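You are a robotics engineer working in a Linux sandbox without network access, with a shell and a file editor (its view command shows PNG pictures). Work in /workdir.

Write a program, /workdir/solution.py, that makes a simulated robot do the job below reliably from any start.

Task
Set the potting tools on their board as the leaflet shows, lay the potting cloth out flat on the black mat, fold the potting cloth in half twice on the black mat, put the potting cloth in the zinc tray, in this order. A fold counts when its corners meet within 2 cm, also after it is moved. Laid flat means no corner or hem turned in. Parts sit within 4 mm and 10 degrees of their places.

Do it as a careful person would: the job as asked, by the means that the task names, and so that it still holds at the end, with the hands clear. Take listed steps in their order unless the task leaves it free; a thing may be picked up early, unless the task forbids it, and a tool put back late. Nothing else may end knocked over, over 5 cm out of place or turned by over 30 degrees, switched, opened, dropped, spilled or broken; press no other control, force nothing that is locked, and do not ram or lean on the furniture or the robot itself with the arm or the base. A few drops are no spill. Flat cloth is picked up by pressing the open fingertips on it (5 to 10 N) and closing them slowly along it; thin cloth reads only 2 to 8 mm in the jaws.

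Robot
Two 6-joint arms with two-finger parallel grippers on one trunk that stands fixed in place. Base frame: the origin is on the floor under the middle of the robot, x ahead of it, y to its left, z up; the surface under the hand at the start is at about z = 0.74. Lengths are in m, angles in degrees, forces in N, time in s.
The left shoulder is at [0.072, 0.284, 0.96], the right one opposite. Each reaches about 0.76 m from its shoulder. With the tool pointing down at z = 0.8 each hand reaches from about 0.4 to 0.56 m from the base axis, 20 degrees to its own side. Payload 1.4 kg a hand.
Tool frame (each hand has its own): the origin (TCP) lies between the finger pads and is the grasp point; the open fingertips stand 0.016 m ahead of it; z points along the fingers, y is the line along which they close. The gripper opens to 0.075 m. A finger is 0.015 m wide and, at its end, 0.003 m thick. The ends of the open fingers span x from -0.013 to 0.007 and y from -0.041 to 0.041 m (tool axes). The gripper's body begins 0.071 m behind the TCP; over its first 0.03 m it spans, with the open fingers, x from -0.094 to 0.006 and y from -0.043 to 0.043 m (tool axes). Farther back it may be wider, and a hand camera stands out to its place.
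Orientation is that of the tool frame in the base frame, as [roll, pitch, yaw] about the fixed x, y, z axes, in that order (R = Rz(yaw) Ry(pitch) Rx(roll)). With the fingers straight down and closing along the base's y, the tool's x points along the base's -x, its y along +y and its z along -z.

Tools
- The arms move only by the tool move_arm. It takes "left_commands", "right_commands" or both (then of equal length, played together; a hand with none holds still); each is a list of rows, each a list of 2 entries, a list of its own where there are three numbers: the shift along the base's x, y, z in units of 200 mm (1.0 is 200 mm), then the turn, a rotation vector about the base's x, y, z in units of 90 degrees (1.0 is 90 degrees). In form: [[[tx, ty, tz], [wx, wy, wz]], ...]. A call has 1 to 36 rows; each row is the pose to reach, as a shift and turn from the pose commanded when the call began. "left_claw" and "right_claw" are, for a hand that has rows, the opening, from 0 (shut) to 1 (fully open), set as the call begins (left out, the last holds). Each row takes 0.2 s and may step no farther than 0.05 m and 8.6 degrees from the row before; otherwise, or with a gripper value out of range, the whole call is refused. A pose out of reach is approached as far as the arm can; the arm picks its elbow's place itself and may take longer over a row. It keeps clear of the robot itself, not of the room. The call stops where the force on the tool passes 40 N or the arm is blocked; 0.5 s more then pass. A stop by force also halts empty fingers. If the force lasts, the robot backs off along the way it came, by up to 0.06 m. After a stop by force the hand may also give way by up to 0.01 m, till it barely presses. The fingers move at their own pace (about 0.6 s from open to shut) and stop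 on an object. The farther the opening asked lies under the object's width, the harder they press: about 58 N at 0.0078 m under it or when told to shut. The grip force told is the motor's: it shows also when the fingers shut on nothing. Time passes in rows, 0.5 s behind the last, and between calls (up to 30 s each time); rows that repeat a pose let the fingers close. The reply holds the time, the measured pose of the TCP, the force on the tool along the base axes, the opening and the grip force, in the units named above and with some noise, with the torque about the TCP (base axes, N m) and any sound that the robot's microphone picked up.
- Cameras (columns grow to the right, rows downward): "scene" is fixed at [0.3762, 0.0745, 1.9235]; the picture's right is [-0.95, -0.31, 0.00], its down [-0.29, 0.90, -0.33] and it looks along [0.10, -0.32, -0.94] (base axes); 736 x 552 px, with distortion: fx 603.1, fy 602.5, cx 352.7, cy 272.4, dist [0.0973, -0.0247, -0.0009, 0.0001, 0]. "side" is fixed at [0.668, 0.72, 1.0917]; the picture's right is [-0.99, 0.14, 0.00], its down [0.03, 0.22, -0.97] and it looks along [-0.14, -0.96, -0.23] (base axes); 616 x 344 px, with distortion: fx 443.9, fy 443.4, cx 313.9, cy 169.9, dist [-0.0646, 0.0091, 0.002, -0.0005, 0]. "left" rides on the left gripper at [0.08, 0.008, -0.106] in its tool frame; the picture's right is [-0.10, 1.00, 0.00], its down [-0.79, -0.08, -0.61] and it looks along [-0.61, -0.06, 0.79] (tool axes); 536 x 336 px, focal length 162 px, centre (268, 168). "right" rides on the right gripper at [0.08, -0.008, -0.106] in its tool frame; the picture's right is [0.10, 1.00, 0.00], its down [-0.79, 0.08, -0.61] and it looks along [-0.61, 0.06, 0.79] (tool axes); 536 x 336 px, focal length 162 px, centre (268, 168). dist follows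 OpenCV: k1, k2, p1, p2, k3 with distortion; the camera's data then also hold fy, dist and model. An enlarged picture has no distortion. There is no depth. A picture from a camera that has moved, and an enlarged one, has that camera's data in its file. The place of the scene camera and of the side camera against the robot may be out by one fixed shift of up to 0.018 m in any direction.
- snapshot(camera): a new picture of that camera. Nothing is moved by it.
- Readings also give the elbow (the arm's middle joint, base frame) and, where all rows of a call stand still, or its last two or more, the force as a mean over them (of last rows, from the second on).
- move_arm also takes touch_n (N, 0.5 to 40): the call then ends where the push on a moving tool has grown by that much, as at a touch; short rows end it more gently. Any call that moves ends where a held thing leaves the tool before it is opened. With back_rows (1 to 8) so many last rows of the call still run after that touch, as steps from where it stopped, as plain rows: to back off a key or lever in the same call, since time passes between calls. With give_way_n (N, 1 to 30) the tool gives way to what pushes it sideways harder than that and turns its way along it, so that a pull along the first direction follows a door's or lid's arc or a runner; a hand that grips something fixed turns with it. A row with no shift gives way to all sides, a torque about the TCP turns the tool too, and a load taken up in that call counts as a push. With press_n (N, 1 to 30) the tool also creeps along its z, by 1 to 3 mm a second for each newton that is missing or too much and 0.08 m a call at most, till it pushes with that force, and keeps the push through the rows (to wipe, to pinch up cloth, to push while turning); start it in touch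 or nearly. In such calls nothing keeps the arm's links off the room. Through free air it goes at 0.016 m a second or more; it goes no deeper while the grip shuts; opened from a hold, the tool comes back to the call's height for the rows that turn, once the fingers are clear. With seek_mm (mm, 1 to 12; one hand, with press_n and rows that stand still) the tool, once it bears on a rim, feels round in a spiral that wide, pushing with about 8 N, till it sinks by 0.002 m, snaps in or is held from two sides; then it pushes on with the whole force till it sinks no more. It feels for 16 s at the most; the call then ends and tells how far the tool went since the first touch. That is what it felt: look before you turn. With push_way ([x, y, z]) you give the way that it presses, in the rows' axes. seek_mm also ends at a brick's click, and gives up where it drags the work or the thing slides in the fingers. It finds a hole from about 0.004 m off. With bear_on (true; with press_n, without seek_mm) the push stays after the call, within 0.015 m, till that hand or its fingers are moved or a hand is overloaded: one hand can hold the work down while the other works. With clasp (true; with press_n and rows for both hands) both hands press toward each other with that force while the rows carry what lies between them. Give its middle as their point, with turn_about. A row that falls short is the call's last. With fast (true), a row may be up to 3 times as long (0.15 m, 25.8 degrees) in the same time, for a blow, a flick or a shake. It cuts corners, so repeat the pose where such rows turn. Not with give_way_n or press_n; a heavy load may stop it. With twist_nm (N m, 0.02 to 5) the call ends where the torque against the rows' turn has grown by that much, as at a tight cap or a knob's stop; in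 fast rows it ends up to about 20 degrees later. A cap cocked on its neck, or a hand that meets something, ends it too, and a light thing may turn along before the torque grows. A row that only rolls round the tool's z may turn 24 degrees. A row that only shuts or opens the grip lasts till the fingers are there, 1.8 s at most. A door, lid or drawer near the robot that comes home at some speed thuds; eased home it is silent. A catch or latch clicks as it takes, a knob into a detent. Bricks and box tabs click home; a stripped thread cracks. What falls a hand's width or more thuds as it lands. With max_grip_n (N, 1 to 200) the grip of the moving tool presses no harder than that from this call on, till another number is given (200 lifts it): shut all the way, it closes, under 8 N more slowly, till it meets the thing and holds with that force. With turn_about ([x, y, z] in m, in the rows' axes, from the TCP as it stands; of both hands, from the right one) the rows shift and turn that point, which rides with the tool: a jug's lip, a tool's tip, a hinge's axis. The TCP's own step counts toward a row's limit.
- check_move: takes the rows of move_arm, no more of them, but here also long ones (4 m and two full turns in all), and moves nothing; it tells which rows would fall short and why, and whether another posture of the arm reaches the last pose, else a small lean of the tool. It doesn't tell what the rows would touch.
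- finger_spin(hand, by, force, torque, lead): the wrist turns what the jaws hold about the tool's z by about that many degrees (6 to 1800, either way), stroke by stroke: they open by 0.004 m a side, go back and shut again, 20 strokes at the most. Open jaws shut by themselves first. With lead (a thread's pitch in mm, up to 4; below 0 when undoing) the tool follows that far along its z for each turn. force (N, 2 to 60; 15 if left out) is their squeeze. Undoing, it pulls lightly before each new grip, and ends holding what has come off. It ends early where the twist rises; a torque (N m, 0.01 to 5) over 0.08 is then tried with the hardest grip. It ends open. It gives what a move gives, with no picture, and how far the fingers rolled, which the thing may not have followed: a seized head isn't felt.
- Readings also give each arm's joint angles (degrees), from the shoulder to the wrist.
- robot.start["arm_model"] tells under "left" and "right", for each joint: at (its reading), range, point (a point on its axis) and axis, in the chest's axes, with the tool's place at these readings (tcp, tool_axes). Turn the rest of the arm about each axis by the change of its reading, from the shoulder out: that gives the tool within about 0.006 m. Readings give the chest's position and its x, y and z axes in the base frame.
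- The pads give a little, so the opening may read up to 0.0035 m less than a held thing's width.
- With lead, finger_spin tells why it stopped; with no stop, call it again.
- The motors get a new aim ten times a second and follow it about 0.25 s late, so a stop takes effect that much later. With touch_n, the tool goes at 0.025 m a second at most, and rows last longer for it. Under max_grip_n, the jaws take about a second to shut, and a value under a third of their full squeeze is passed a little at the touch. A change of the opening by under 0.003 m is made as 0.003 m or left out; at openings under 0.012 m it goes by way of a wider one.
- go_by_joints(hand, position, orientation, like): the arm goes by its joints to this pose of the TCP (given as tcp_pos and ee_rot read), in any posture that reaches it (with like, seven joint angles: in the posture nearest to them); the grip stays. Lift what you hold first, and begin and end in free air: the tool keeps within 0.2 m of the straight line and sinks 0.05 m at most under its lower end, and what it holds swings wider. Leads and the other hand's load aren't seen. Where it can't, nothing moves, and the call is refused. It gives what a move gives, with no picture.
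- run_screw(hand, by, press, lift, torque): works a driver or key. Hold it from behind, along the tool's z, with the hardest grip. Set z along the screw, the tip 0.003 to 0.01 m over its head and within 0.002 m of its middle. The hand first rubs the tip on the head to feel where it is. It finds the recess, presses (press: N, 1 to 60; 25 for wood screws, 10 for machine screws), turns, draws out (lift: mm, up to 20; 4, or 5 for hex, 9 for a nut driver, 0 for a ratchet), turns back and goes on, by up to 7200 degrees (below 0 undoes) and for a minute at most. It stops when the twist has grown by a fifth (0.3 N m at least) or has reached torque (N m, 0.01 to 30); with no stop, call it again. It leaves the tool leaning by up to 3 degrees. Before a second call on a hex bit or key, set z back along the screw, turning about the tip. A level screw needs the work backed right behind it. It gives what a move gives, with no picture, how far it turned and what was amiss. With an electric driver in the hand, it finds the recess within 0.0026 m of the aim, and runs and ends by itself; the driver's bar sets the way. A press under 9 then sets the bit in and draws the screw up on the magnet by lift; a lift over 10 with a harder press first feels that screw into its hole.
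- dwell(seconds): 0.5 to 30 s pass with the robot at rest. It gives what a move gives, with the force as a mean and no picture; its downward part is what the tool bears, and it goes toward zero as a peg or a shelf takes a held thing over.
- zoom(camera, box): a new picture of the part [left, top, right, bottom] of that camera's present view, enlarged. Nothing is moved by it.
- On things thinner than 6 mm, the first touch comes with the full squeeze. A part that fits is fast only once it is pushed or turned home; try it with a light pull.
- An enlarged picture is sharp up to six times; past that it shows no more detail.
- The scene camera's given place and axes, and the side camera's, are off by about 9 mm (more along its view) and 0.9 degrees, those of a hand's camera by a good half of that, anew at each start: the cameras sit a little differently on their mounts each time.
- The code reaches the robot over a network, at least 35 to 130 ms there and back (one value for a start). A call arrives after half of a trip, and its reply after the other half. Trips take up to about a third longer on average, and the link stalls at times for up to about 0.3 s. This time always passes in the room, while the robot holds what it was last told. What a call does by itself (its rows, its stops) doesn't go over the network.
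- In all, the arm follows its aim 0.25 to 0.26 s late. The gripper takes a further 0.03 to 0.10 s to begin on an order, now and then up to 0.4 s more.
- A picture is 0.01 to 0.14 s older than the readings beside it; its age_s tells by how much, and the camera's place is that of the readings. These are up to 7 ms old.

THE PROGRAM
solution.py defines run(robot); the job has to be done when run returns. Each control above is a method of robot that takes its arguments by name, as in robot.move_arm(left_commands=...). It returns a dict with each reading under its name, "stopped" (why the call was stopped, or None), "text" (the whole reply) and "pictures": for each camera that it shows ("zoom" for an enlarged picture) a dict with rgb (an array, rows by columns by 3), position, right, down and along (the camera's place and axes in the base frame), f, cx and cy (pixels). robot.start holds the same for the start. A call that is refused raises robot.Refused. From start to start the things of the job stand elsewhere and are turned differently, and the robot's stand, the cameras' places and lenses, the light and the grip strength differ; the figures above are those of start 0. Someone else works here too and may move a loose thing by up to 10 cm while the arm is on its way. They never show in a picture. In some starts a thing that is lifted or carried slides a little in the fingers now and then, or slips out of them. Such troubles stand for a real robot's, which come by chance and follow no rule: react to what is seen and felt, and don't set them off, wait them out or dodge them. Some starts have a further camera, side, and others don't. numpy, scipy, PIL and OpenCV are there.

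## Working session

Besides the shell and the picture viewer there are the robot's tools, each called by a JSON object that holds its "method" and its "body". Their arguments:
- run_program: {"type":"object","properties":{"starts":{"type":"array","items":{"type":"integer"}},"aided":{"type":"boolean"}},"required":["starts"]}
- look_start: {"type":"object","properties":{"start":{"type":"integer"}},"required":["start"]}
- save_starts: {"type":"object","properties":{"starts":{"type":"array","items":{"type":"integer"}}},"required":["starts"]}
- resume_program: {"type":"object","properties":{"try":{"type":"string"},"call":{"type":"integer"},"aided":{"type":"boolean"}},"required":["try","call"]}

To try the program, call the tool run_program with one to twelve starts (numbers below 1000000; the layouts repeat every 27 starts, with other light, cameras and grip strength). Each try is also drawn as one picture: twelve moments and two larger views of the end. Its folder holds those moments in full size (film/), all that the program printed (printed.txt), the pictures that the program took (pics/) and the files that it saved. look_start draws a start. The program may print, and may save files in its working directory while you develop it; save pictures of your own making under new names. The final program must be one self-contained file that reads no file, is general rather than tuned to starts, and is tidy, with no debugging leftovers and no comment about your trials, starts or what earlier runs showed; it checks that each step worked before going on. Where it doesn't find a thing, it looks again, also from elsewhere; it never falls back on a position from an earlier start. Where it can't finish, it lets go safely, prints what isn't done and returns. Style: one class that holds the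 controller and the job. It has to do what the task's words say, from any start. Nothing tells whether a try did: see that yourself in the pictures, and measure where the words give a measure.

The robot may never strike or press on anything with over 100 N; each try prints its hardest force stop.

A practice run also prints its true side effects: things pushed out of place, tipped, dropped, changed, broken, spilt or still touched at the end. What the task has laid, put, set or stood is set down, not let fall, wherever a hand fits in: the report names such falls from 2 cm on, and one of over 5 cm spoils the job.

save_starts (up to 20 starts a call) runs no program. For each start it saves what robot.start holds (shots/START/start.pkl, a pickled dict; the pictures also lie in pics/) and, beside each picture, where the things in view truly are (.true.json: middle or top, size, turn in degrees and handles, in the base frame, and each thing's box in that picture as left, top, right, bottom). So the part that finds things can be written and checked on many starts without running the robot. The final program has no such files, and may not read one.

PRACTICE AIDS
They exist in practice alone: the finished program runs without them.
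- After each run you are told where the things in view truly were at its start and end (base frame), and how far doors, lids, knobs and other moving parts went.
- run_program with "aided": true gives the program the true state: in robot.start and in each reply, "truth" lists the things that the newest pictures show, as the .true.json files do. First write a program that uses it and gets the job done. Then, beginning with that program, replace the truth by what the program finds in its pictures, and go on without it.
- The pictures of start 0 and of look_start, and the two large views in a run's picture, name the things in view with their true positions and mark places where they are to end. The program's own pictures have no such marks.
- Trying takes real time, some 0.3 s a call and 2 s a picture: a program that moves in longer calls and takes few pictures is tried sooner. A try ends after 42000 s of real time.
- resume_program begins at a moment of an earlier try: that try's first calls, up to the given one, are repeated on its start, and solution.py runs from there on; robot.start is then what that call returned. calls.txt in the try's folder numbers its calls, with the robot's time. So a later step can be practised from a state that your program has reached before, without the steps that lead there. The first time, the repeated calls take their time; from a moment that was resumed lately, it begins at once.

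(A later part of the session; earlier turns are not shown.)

View /workdir/tmp/m.png

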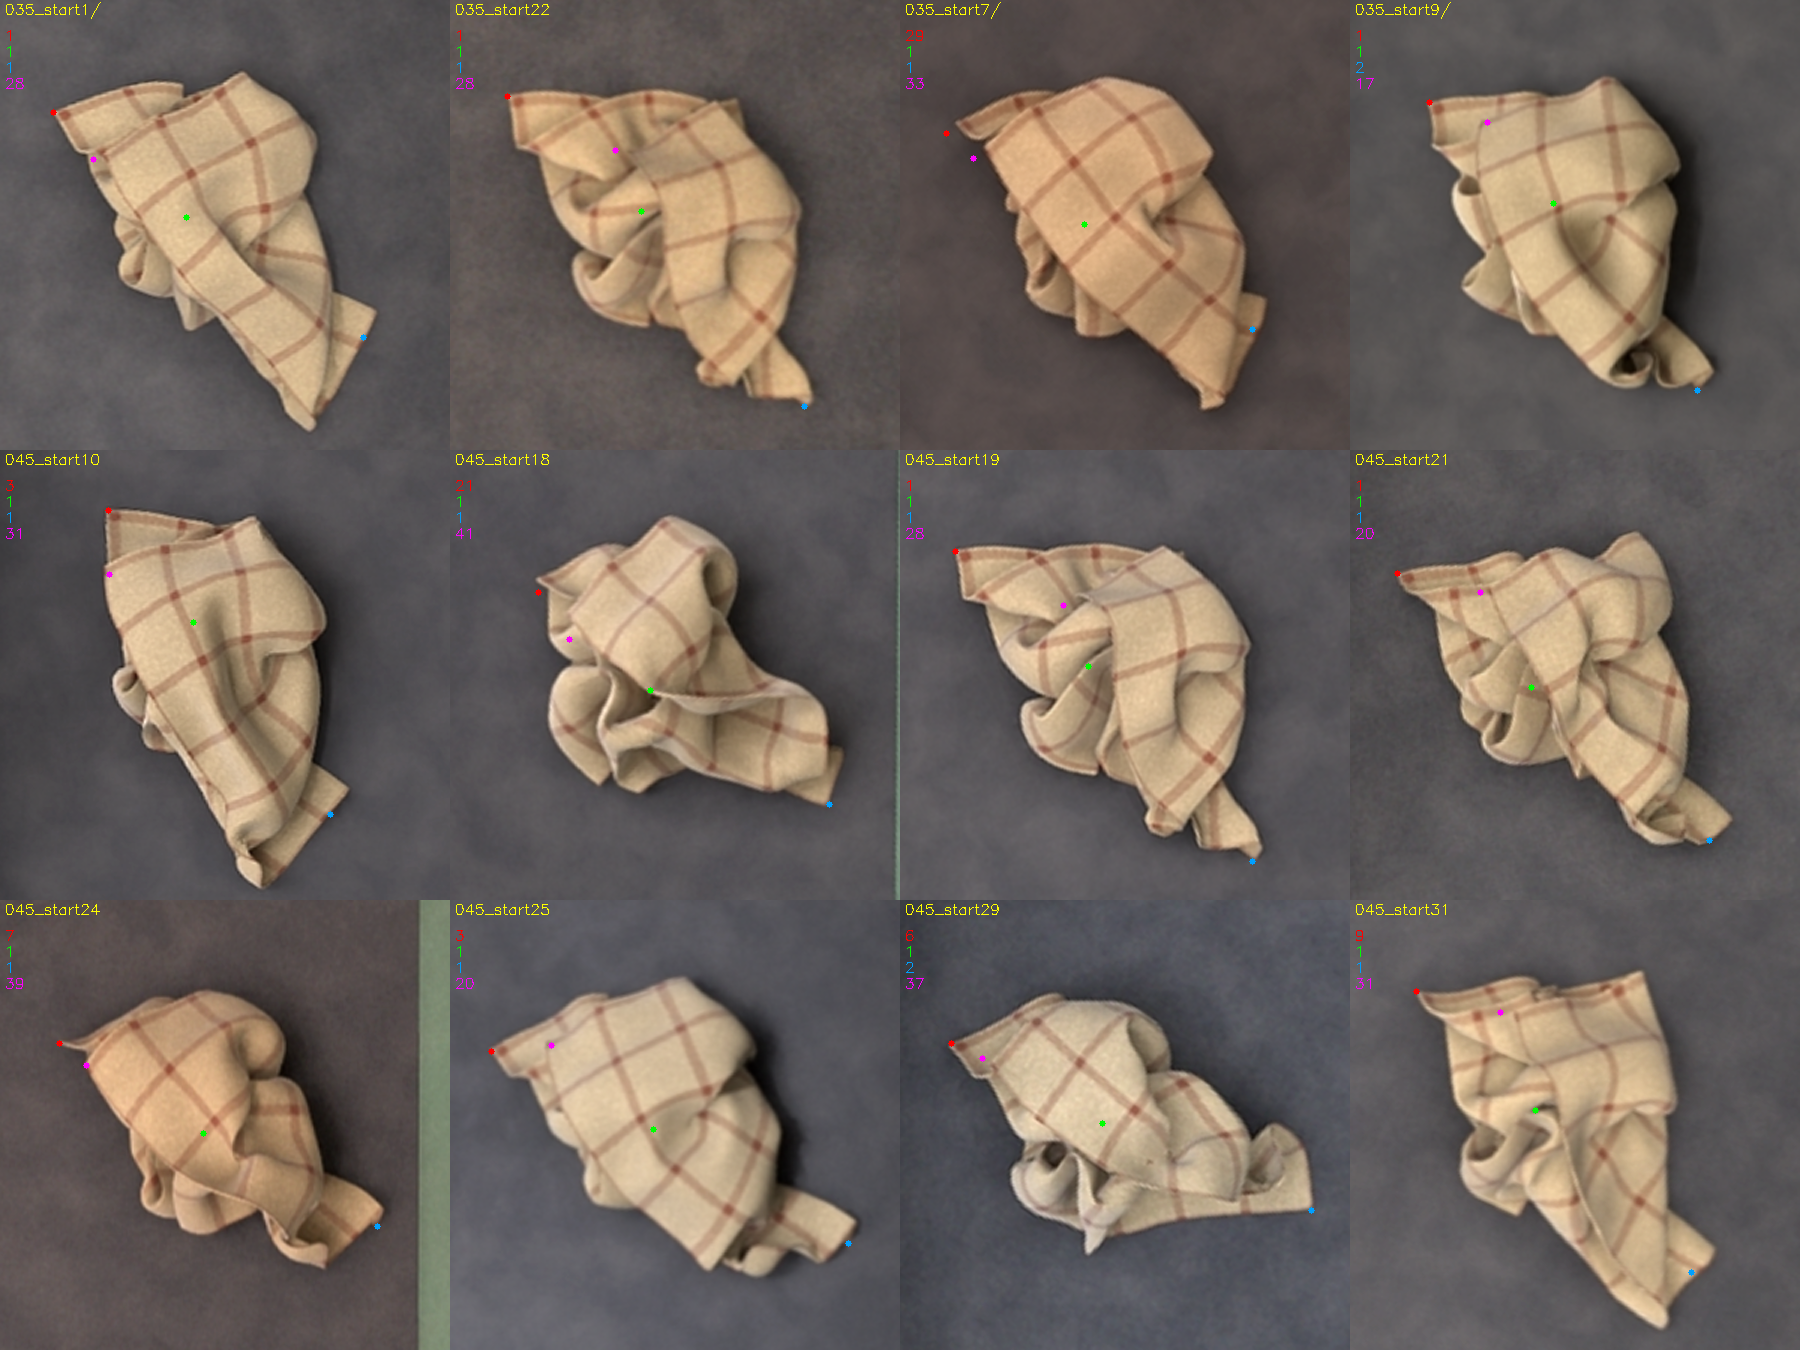

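```bash
cd /workdir && rm -rf tmp/src_ctx14 && cp -r src tmp/src_ctx14 && grep -n "insets\|\.stripes\|\.blunt\|\.bend\b\|hem_between\|grip_by_corner\|STRIPE_" src/*.py | cut -c1-140; python - <<'E'
exec(open('ed.py').read())
f='src/e_cloth_vision.py'
sub(f,'STRIPE_PERIOD, STRIPE_WIDTH, STRIPE_INSETS = 0.047, 0.003, (0.005, 0.027)','STRIPE_PERIOD, STRIPE_WIDTH = 0.0463, 0.003\nSTRIPE_INSETS = np.arange(-0.006, 0.0101, 0.002)')
between(f,'def stripe_match','def outline_corners','''def stripe_match(view, grid, along, inward, phases):
    """How well the stripes in grids (n x along x inward) fit those by a hem, with the cross stripes at the best of these phases."""
    def stripes(ticks, firsts):
        return np.exp(-0.5 * (((ticks - firsts[:, None] + STRIPE_PERIOD / 2) % STRIPE_PERIOD - STRIPE_PERIOD / 2) / STRIPE_WIDTH) ** 2)

    models = (stripes(along, phases)[:, None, :, None] + stripes(inward, STRIPE_INSETS)[:, None]).reshape(-1, len(along) * len(inward)).T
    grid = grid.reshape(-1, len(models), 2)
    inside, red = plan_sample(view, view.depth, grid) > 0.002, np.minimum(plan_sample(view, view.red, grid), 0.25)
    count = inside.sum(1, keepdims=True) + 1e-9
    red = (red - (red * inside).sum(1, keepdims=True) / count) * inside
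    spread = inside @ models ** 2 - (inside @ models) ** 2 / count
    scores = red @ models / np.sqrt((red ** 2).sum(1, keepdims=True) * np.maximum(spread, 0) + 1e-9)
    return scores.max(1) * (inside.mean(1) > 0.6)


''')
sub(f,'''        stripes, insets = stripe_match(view, tip, (u, v)) if 0.9 < angle < 2.2 else (0.0, (0, 0))
        own = (np.clip((stripes - 0.3) / 0.35, 0, 1)''','''        stripes = stripe_match(view, tip + ticks[:, None, None] * u + ticks[:, None] * v, ticks, ticks, STRIPE_INSETS)[0]
        own = (np.clip((stripes - 0.35) / 0.35, 0, 1)''')
sub(f,'    corners = []\n    for i in np.flatnonzero((chord','    corners, ticks = [], np.arange(0.003, 0.059, 0.002)\n    for i in np.flatnonzero((chord')
sub(f,'''            corners.append(NS(tip=tip, sides=(u, v), angle=angle, insets=insets, own=float(own), index=i, stripes=stripes, blunt=blunt, bend=bend))''',
'''            pointed = np.clip((0.108 - norm(P[i - 30] - P[(i + 30) % len(P)])) / 0.024, 0, 1)
            corners.append(NS(tip=tip, own=float(own), pointed=float(pointed)))''')
between(f,'def grip_by_corner','def hem_corners','''def edge_spots(view):
    """Places for a pinch, every 6 mm along the outline: how much the edge there looks like a hem, and how near a corner may be."""
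    P = view.outline
    smooth = ndimage.uniform_filter1d(P, 15, axis=0, mode="wrap")[::3]
    chords = (np.roll(P, -13, 0) - np.roll(P, 13, 0))[::3]
    along = chords / np.linalg.norm(chords, axis=1, keepdims=True)
    ticks, phases, match = np.arange(-0.03, 0.031, 0.002), np.arange(0, STRIPE_PERIOD, 0.002), 0.0
    for depths in (np.arange(0.003, 0.036, 0.002), np.arange(0.003, 0.059, 0.002)):
        grid = smooth[:, None, None] + ticks[:, None, None] * along[:, None, None] + depths[:, None] * across(along)[:, None, None]
        match = match + stripe_match(view, grid, ticks, depths, phases) / 2
    hem = np.clip((match - 0.5) / 0.25, 0, 1) * np.clip((np.linalg.norm(chords, axis=1) - 0.046) / 0.004, 0, 1)
    points = smooth + across(along) * (HEM_INSET + 0.008 * (1.2 - hem))[:, None]
    footing = plan_sample(view, view.depth, points[:, None] + np.array([-0.5, 0.5])[:, None] * PINCH_GAP * along[:, None]).min(1)
    risk = np.max([max(c.own, 0.6 * c.pointed) * np.clip((CORNER_ROOM - np.linalg.norm(smooth - c.tip, axis=1)) / 0.025, 0, 1)
                   for c in view.corners] + [0 * hem], 0)
    seen = plan_sample(view, view.unknown, smooth[None])[0] == 0
    return NS(edge=smooth, points=points, along=along, hem=hem * seen, match=match, worth=hem - 2 * risk - 100 * np.maximum(0.009 - footing, 0) - 3 * ~seen)


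''')
sub(f,'FLAT_FLAW, STROKE_LAG = 0.007, 0.004','FLAT_FLAW, STROKE_LAG = 0.007, 0.004\n# A pinch leaves a lasting crease, which would curl a corner that is nearer than this.\nCORNER_ROOM = 0.07')
E
cat > t70.py <<'E'
exec(open('vl.py').read())
import glob,time
def show(V,size,half=.27,marks=(),label=''):
    G=plan_points(V.middle,half);k=size/2/half;im=cv2.resize(plan_sample(V,V.rgb,G)[::-1],(size,size),interpolation=cv2.INTER_AREA);im=np.clip(im*(210/np.percentile(im,98)),0,255).astype(np.uint8)
    def px(p): q=(p[:2]-G[0,0])*k;return int(q[0]),int(size-q[1])
    S=edge_spots(V)
    for p,a,h,w in zip(S.edge,S.along,S.hem,S.worth): cv2.circle(im,px(p-.008*across(a)),2,(int(255*min(1,2-2*h)),int(255*min(1,2*h)),0),-1)
    for c in V.corners:
        if c.own>.3: cv2.circle(im,px(c.tip),int(10*c.own),(0,255,255),1)
    for n,p in enumerate(V.C): cv2.circle(im,px(p[:2]+V.off),3,(0,80,255),-1)
    for p in marks: cv2.circle(im,px(p),7,(255,255,255),2)
    cv2.putText(im,label,(4,14),0,.45,(255,255,0));return im
def sheet(ims,cols):
    ims=ims+[0*ims[0]]*(-len(ims)%cols);Image.fromarray(np.vstack([np.hstack(ims[i:i+cols]) for i in range(0,len(ims),cols)])).save('tmp/m.png')
if __name__=='__main__':
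    fs=[f for s,n in ((21,4),(24,3),(19,7),(10,8),(25,8),(31,4)) for f in sorted(glob.glob('runs/045_start%d/v_*_round.pkl'%s))[1:n]]
    t=time.time();sheet([show(vload(f),330,label=f[14:22]) for f in fs[:24]],6);print(time.time()-t)
E
python t70.py
```

```text
src/e_cloth_vision.py:6:STRIPE_PERIOD, STRIPE_WIDTH, STRIPE_INSETS = 0.047, 0.003, (0.005, 0.027)
src/e_cloth_vision.py:64:    """How well the stripes by a corner run as they do at one of the cloth's own corners, and that corner's insets.
src/e_cloth_vision.py:72:    phases = np.add.outer(STRIPE_INSETS, np.linspace(-0.004, 0.004, 5)).ravel()
src/e_cloth_vision.py:73:    off = (ticks - phases[:, None] + STRIPE_PERIOD / 2) % STRIPE_PERIOD - STRIPE_PERIOD / 2
src/e_cloth_vision.py:74:    stripes = np.exp(-0.5 * (off / STRIPE_WIDTH) ** 2)
src/e_cloth_vision.py:101:        stripes, insets = stripe_match(view, tip, (u, v)) if 0.9 < angle < 2.2 else (0.0, (0, 0))
src/e_cloth_vision.py:105:            corners.append(NS(tip=tip, sides=(u, v), angle=angle, insets=insets, own=float(own), index=i, stripes=
src/e_cloth_vision.py:109:def grip_by_corner(view, corner, along, gap, play=0.5):
src/e_cloth_vision.py:123:def hem_between(view, a, b):
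src/p_cloth.py:225:                score += 0.6 * (0.28 < length < 0.41 and hem_between(view, a, b)) - 1.2 * (length > 0.42)
src/p_cloth.py:245:            grip = grip_by_corner(view, corner, heading(way), PINCH_GAP, 0.0 if corner.own > 0.5 and k != 1 else 0.5)
src/q_fold.py:9:    def crease_grips(self, view, corners, sides, insets):
src/q_fold.py:14:            left, right = inset_point(view, halves[k], -u, insets[k]), inset_point(view, halves[k - 2], u, insets[k - 2])
2.882586717605591
```

View /workdir/tmp/m.png

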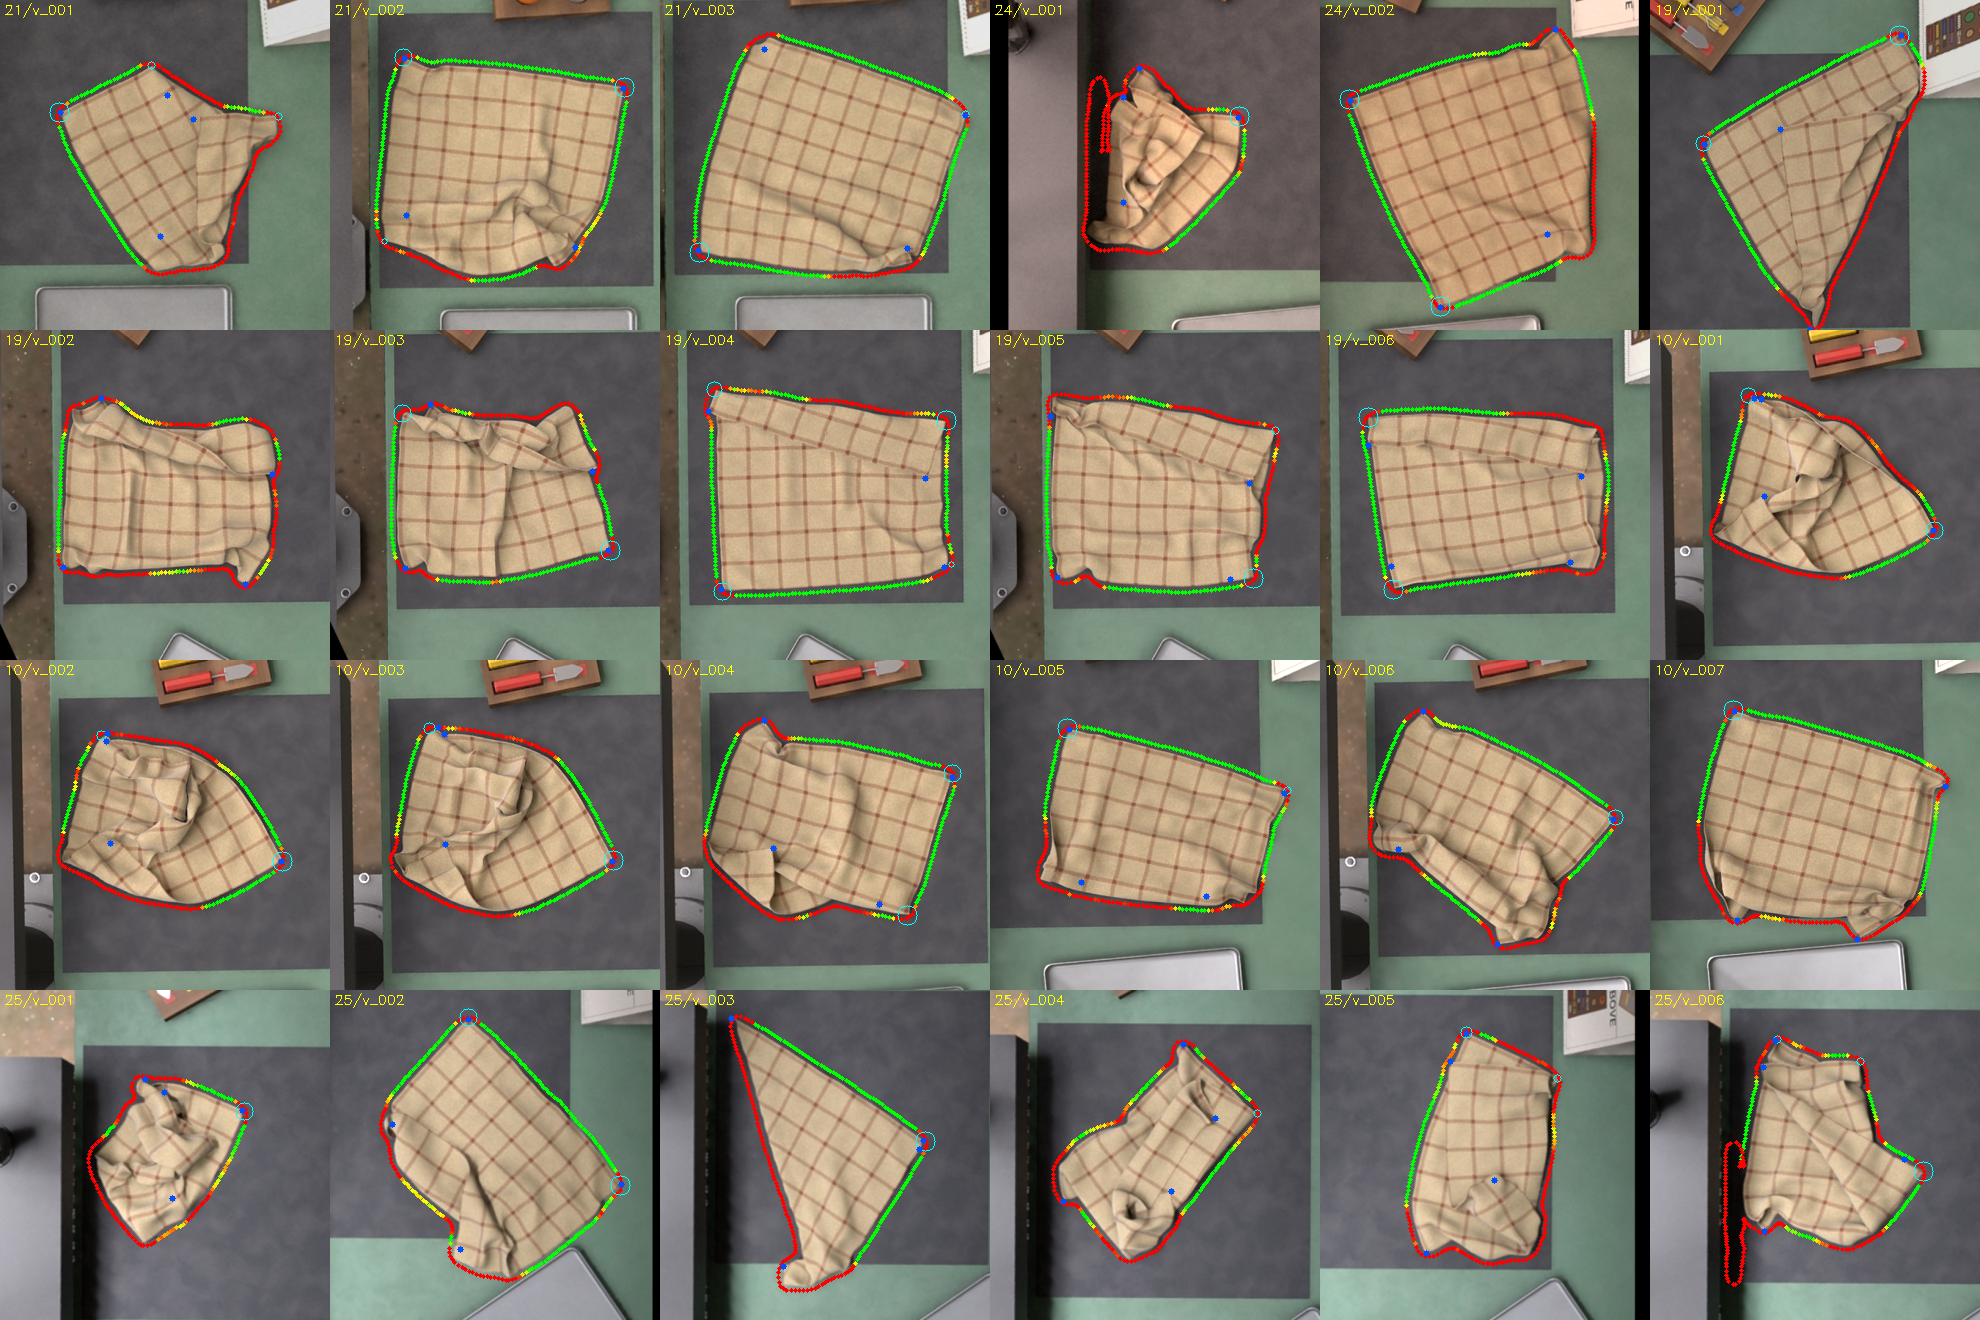

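```bash
cd /workdir && ls src exp && wc -l src/*.py && cat src/e_cloth_vision.py
```

```text
exp:
base.py
c0.py
c1.py
c2.py
c3.py
c4.py
c5.py
c6.py
c7.py
cal2.py
calib.py
clib.py
d1.py
d2.py
d3.py
devhead.py
e1.py
e2.py
e3.py
e4.py
e5.py
fric.py
g2.py
geo.py
i1.py
i2.py
ilib.py
k1.py
m1.py
p1.py
plib.py
q1.py
q2.py
q3.py
q4.py
q5.py
q6.py
qlib.py
r1.py
s1.py

src:
a_geom.py
b_vision.py
c_body.py
d_space.py
e_cloth_vision.py
f_items.py
g_arms.py
h_plan.py
k_items.py
m_room.py
p_cloth.py
q_fold.py
r_job.py
   211 src/a_geom.py
   256 src/b_vision.py
   107 src/c_body.py
   102 src/d_space.py
   187 src/e_cloth_vision.py
   320 src/f_items.py
   288 src/g_arms.py
   175 src/h_plan.py
   455 src/k_items.py
   194 src/m_room.py
   434 src/p_cloth.py
   257 src/q_fold.py
    36 src/r_job.py
  3022 total


# ---------------------------------------------------------------- seeing the cloth

CLOTH_SIDE = 0.376
STRIPE_PERIOD, STRIPE_WIDTH = 0.0463, 0.003
STRIPE_INSETS = np.arange(-0.006, 0.0101, 0.002)
PLAN_STEP = 0.001
PINCH_GAP, FOLD_GAP, STROKE_GAP, HEM_INSET = 0.045, 0.05, 0.02, 0.014
STRIP_INSETS = (HEM_INSET, 0.0, 0.026, 0.0)
FLAT_FLAW, STROKE_LAG = 0.007, 0.004
# A pinch leaves a lasting crease, which would curl a corner that is nearer than this.
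CORNER_ROOM = 0.07
HALF_SIDE, FOLD_DRAG, FOLD_TILT, RIDGE = CLOTH_SIDE / 2, 0.03, 0.8, 0.024
TOW_GAP, TOW_HEIGHT = 0.036, 0.035
# The way of the fingertips as they lay down cloth that hangs from a crease: how far from their last place, and how high.
FOLD_ROUTE = ((0.24, 0.2), (0.22, 0.18), (0.14, 0.15), (0.105, 0.129), (0.065, 0.094), (0.02, 0.035), (0.0, 0.007))


def across(v):
    """The level vector a quarter turn to the left."""
    v = np.asarray(v, float)
    return np.stack([-v[..., 1], v[..., 0]], -1)


def map_value(ground, layer, points):
    i = np.clip(np.round((np.asarray(points)[..., :2] - ground.origin) / 0.01).astype(int), 0, len(layer) - 1)
    return layer[i[..., 0], i[..., 1]]


def plan_points(middle, half):
    ticks = np.arange(-half, half, PLAN_STEP)
    return np.stack(np.meshgrid(middle[0] + ticks, middle[1] + ticks), -1)


def plan_sample(view, layer, points):
    return sample(layer, (np.asarray(points)[..., :2] - view.origin) / PLAN_STEP)


def cloth_view(origin, tones, unknown, near=None):
    """The cloth in a plan of colour tones: its mask, its outline (anticlockwise, every 2 mm) and its stripes."""
    smooth = cv2.GaussianBlur(tones, (0, 0), 1.0)
    warm = (smooth[..., 0] - smooth[..., 1] > 0.17) & (smooth[..., 0] > 0.035) & (smooth[..., 0] < 0.6) & ~unknown
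    warm = cv2.morphologyEx(warm.astype(np.uint8), cv2.MORPH_OPEN, np.ones((5, 5), np.uint8))
    contours = cv2.findContours(cv2.morphologyEx(warm, cv2.MORPH_CLOSE, np.ones((3, 3), np.uint8)), cv2.RETR_EXTERNAL,
                                cv2.CHAIN_APPROX_NONE)[0]
    contours = [c for c in contours if cv2.contourArea(c) > 0.002 / PLAN_STEP ** 2]
    if not contours:
        return None
    contour = max(contours, key=lambda c: cv2.contourArea(c) if near is None
                  else cv2.pointPolygonTest(c, ((near - origin) / PLAN_STEP).tolist(), True))
    mask = cv2.fillPoly(np.zeros_like(warm), [contour], 1).astype(np.float32)
    line = ndimage.gaussian_filter1d(contour[:, 0].astype(float), 1.5, axis=0, mode="wrap")
    line = line if cv2.contourArea(contour, True) > 0 else line[::-1]
    run = np.r_[0, np.cumsum(np.linalg.norm(np.diff(line, axis=0, append=line[:1]), axis=1))]
    outline = np.stack([np.interp(np.arange(0, run[-1], 2.0), run[:-1], c, period=run[-1]) for c in line.T], 1)
    view = NS(origin=np.asarray(origin), mask=mask, red=smooth[..., 0].copy(), bright=smooth[..., 2].copy(),
              outline=origin + outline * PLAN_STEP, share=float(mask.sum()) * (PLAN_STEP / CLOTH_SIDE) ** 2,
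              middle=origin + np.argwhere(mask).mean(0)[::-1] * PLAN_STEP,
              depth=cv2.distanceTransform(mask.astype(np.uint8), cv2.DIST_L2, 5) * PLAN_STEP,
              unknown=cv2.dilate(unknown.astype(np.float32), np.ones((9, 9), np.uint8)))
    view.corners = outline_corners(view)
    return view


def stripe_match(view, grid, along, inward, phases):
    """How well the stripes in grids (n x along x inward) fit those by a hem, with the cross stripes at the best of these phases."""
    def stripes(ticks, firsts):
        return np.exp(-0.5 * (((ticks - firsts[:, None] + STRIPE_PERIOD / 2) % STRIPE_PERIOD - STRIPE_PERIOD / 2) / STRIPE_WIDTH) ** 2)

    models = (stripes(along, phases)[:, None, :, None] + stripes(inward, STRIPE_INSETS)[:, None]).reshape(-1, len(along) * len(inward)).T
    grid = grid.reshape(-1, len(models), 2)
    inside, red = plan_sample(view, view.depth, grid) > 0.002, np.minimum(plan_sample(view, view.red, grid), 0.25)
    count = inside.sum(1, keepdims=True) + 1e-9
    red = (red - (red * inside).sum(1, keepdims=True) / count) * inside
    spread = inside @ models ** 2 - (inside @ models) ** 2 / count
    scores = red @ models / np.sqrt((red ** 2).sum(1, keepdims=True) * np.maximum(spread, 0) + 1e-9)
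    return scores.max(1) * (inside.mean(1) > 0.6)


def outline_corners(view):
    """The points of the outline that stick out, each rated as a corner of the cloth's own (0 to 1)."""
    P = view.outline
    ahead, behind = (np.roll(P, -s * 15, 0) - np.roll(P, -s * 2, 0) for s in (1, -1))
    opening = np.arctan2((across(ahead) * behind).sum(1), (ahead * behind).sum(1)) % (2 * math.pi)
    chord = np.linalg.norm(np.roll(P, -10, 0) - np.roll(P, 10, 0), axis=1) + (opening > 2.5)
    corners, ticks = [], np.arange(0.003, 0.059, 0.002)
    for i in np.flatnonzero((chord == ndimage.minimum_filter1d(chord, 17, mode="wrap")) & (opening < 2.4)):
        lines, bend = [], 0.0
        for s in (1, -1):
            arc = P[(i + s * np.arange(3, 20)) % len(P)]
            _, spread, axes = np.linalg.svd(arc - arc.mean(0))
            lines.append((arc.mean(0), axes[0] * np.sign(axes[0] @ (arc[-1] - arc[0]))))
            bend = max(bend, spread[1] / math.sqrt(len(arc)))
        (a, u), (b, v) = lines
        angle = math.atan2(across(u) @ v, u @ v) % (2 * math.pi)
        tip = a + u * (across(v) @ (b - a)) / (across(v) @ u) if 0.5 < angle < 2.5 else P[i]
        blunt = float(np.linalg.norm(P - tip, axis=1).min())
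        tip = tip if blunt < 0.008 else P[i]
        stripes = stripe_match(view, tip + ticks[:, None, None] * u + ticks[:, None] * v, ticks, ticks, STRIPE_INSETS)[0]
        own = (np.clip((stripes - 0.35) / 0.35, 0, 1) * np.clip(1.5 - abs(angle - math.pi / 2) / 0.4, 0, 1)
               * np.clip(1.6 - blunt / 0.006, 0, 1) * np.clip(1.6 - bend / 0.002, 0.2, 1))
        if not plan_sample(view, view.unknown, P[None, i:i + 1])[0, 0]:
            pointed = np.clip((0.108 - norm(P[i - 30] - P[(i + 30) % len(P)])) / 0.024, 0, 1)
            corners.append(NS(tip=tip, own=float(own), pointed=float(pointed)))
    return corners


def edge_spots(view):
    """Places for a pinch, every 6 mm along the outline: how much the edge there looks like a hem, and how near a corner may be."""
    P = view.outline
    smooth = ndimage.uniform_filter1d(P, 15, axis=0, mode="wrap")[::3]
    chords = (np.roll(P, -13, 0) - np.roll(P, 13, 0))[::3]
    along = chords / np.linalg.norm(chords, axis=1, keepdims=True)
    ticks, phases, match = np.arange(-0.03, 0.031, 0.002), np.arange(0, STRIPE_PERIOD, 0.002), 0.0
    for depths in (np.arange(0.003, 0.036, 0.002), np.arange(0.003, 0.059, 0.002)):
        grid = smooth[:, None, None] + ticks[:, None, None] * along[:, None, None] + depths[:, None] * across(along)[:, None, None]
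        match = match + stripe_match(view, grid, ticks, depths, phases) / 2
    hem = np.clip((match - 0.5) / 0.25, 0, 1) * np.clip((np.linalg.norm(chords, axis=1) - 0.046) / 0.004, 0, 1)
    points = smooth + across(along) * (HEM_INSET + 0.008 * (1.2 - hem))[:, None]
    footing = plan_sample(view, view.depth, points[:, None] + np.array([-0.5, 0.5])[:, None] * PINCH_GAP * along[:, None]).min(1)
    risk = np.max([max(c.own, 0.6 * c.pointed) * np.clip((CORNER_ROOM - np.linalg.norm(smooth - c.tip, axis=1)) / 0.025, 0, 1)
                   for c in view.corners] + [0 * hem], 0)
    seen = plan_sample(view, view.unknown, smooth[None])[0] == 0
    return NS(edge=smooth, points=points, along=along, hem=hem * seen, match=match, worth=hem - 2 * risk - 100 * np.maximum(0.009 - footing, 0) - 3 * ~seen)


def hem_corners(view):
    """Where the lines along the four sides of a roughly oblong outline meet, anticlockwise."""
    P = view.outline
    corners = cv2.boxPoints(cv2.minAreaRect((P * 1000).astype(np.float32))) / 1000.0
    corners = corners[np.argsort([heading(c - view.middle) for c in corners])]
    for scale in (0.02, 0.012, 0.007, 0.004, 0.003):
        lines = []
        for a, b in zip(corners, np.roll(corners, -1, 0)):
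            u = unit(b - a)
            along, inward = (P - a) @ u, (P - a) @ across(u)
            weight = (np.abs(along - norm(b - a) / 2) < norm(b - a) / 2 - 0.008) / (1 + (inward / scale) ** 2) + 1e-9
            slope, offset = np.polyfit(along, inward, 1, w=weight)
            lines.append((a + offset * across(u), u + slope * across(u)))
        corners = np.array([a + u * (across(v) @ (b - a)) / (across(v) @ u) for (a, u), (b, v) in zip(lines[-1:] + lines, lines)])
    return corners


def squareness(view):
    """The corners of an outspread cloth, how much is missing at each, and how much each side and diagonal is short."""
    corners = hem_corners(view)
    for corner in view.corners:
        k = np.linalg.norm(corners - corner.tip, axis=1).argmin()
        if corner.own > 0.5 and norm(corners[k] - corner.tip) < 0.02:
            corners[k] = corner.tip
    sides = np.roll(corners, -1, 0) - corners
    tree = cKDTree(view.outline)
    marks = corners[:, None] + np.linspace(0.1, 0.9, 25)[:, None] * sides[:, None]
    notches = (tree.query(marks)[0] * (plan_sample(view, view.mask, marks) < 0.5)).max(1)
    found = NS(corners=corners, middle=corners.mean(0), missing=tree.query(corners)[0], notches=notches,
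               short=CLOTH_SIDE - np.linalg.norm(sides, axis=1),
               slack=CLOTH_SIDE * math.sqrt(2) - np.linalg.norm(np.roll(corners, 2, 0) - corners, axis=1))
    found.flaw = max(found.missing.max(), notches.max(), np.abs(found.short).max(), 0.7 * found.slack.max(), 0.25 * (0.995 - view.share))
    return found


def inset_point(view, point, inward, inset):
    """The place this far inside the cloth's edge, on the line through a point near that edge."""
    line = point + np.outer(np.arange(-0.03, 0.03, 0.0005), inward)
    return line[(plan_sample(view, view.mask, line[None])[0] > 0.5).argmax()] + inset * inward


def oblong(view, closed):
    """The folded cloth's corners, anticlockwise from the edge that about faces a direction; its sides; and how far it is from a rectangle."""
    corners = hem_corners(view)
    corners = np.roll(corners, -int(np.argmax([across(unit(a - b)) @ closed for a, b in zip(corners, np.roll(corners, -1, 0))])), 0)
    sides = np.roll(corners, -1, 0) - corners
    marks = corners[:, None] + np.linspace(0.08, 0.92, 25)[:, None] * sides[:, None]
    skew = abs(norm(corners[0] - corners[2]) - norm(corners[1] - corners[3]))
    return NS(corners=corners, middle=corners.mean(0), sides=np.linalg.norm(sides, axis=1), facing=across(unit(sides[2] - sides[0])),
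              ragged=cKDTree(view.outline).query(marks)[0].max(1), skew=skew)


def towed(corners, point, by):
    """Where a flat thing with these corners goes when it is drawn at a point, and how far it turns."""
    swing, spread = 0.0, 0.28 * ((corners - corners.mean(0)) ** 2).sum(1).mean()
    for _ in range(5):
        arm = point - corners.mean(0)
        step = across(arm) @ by / 5 / (spread + arm @ arm)
        corners, point, swing = point + by / 5 + (corners - point) @ turn(step * UP)[:2, :2].T, point + by / 5, swing + step
    return corners, swing
```

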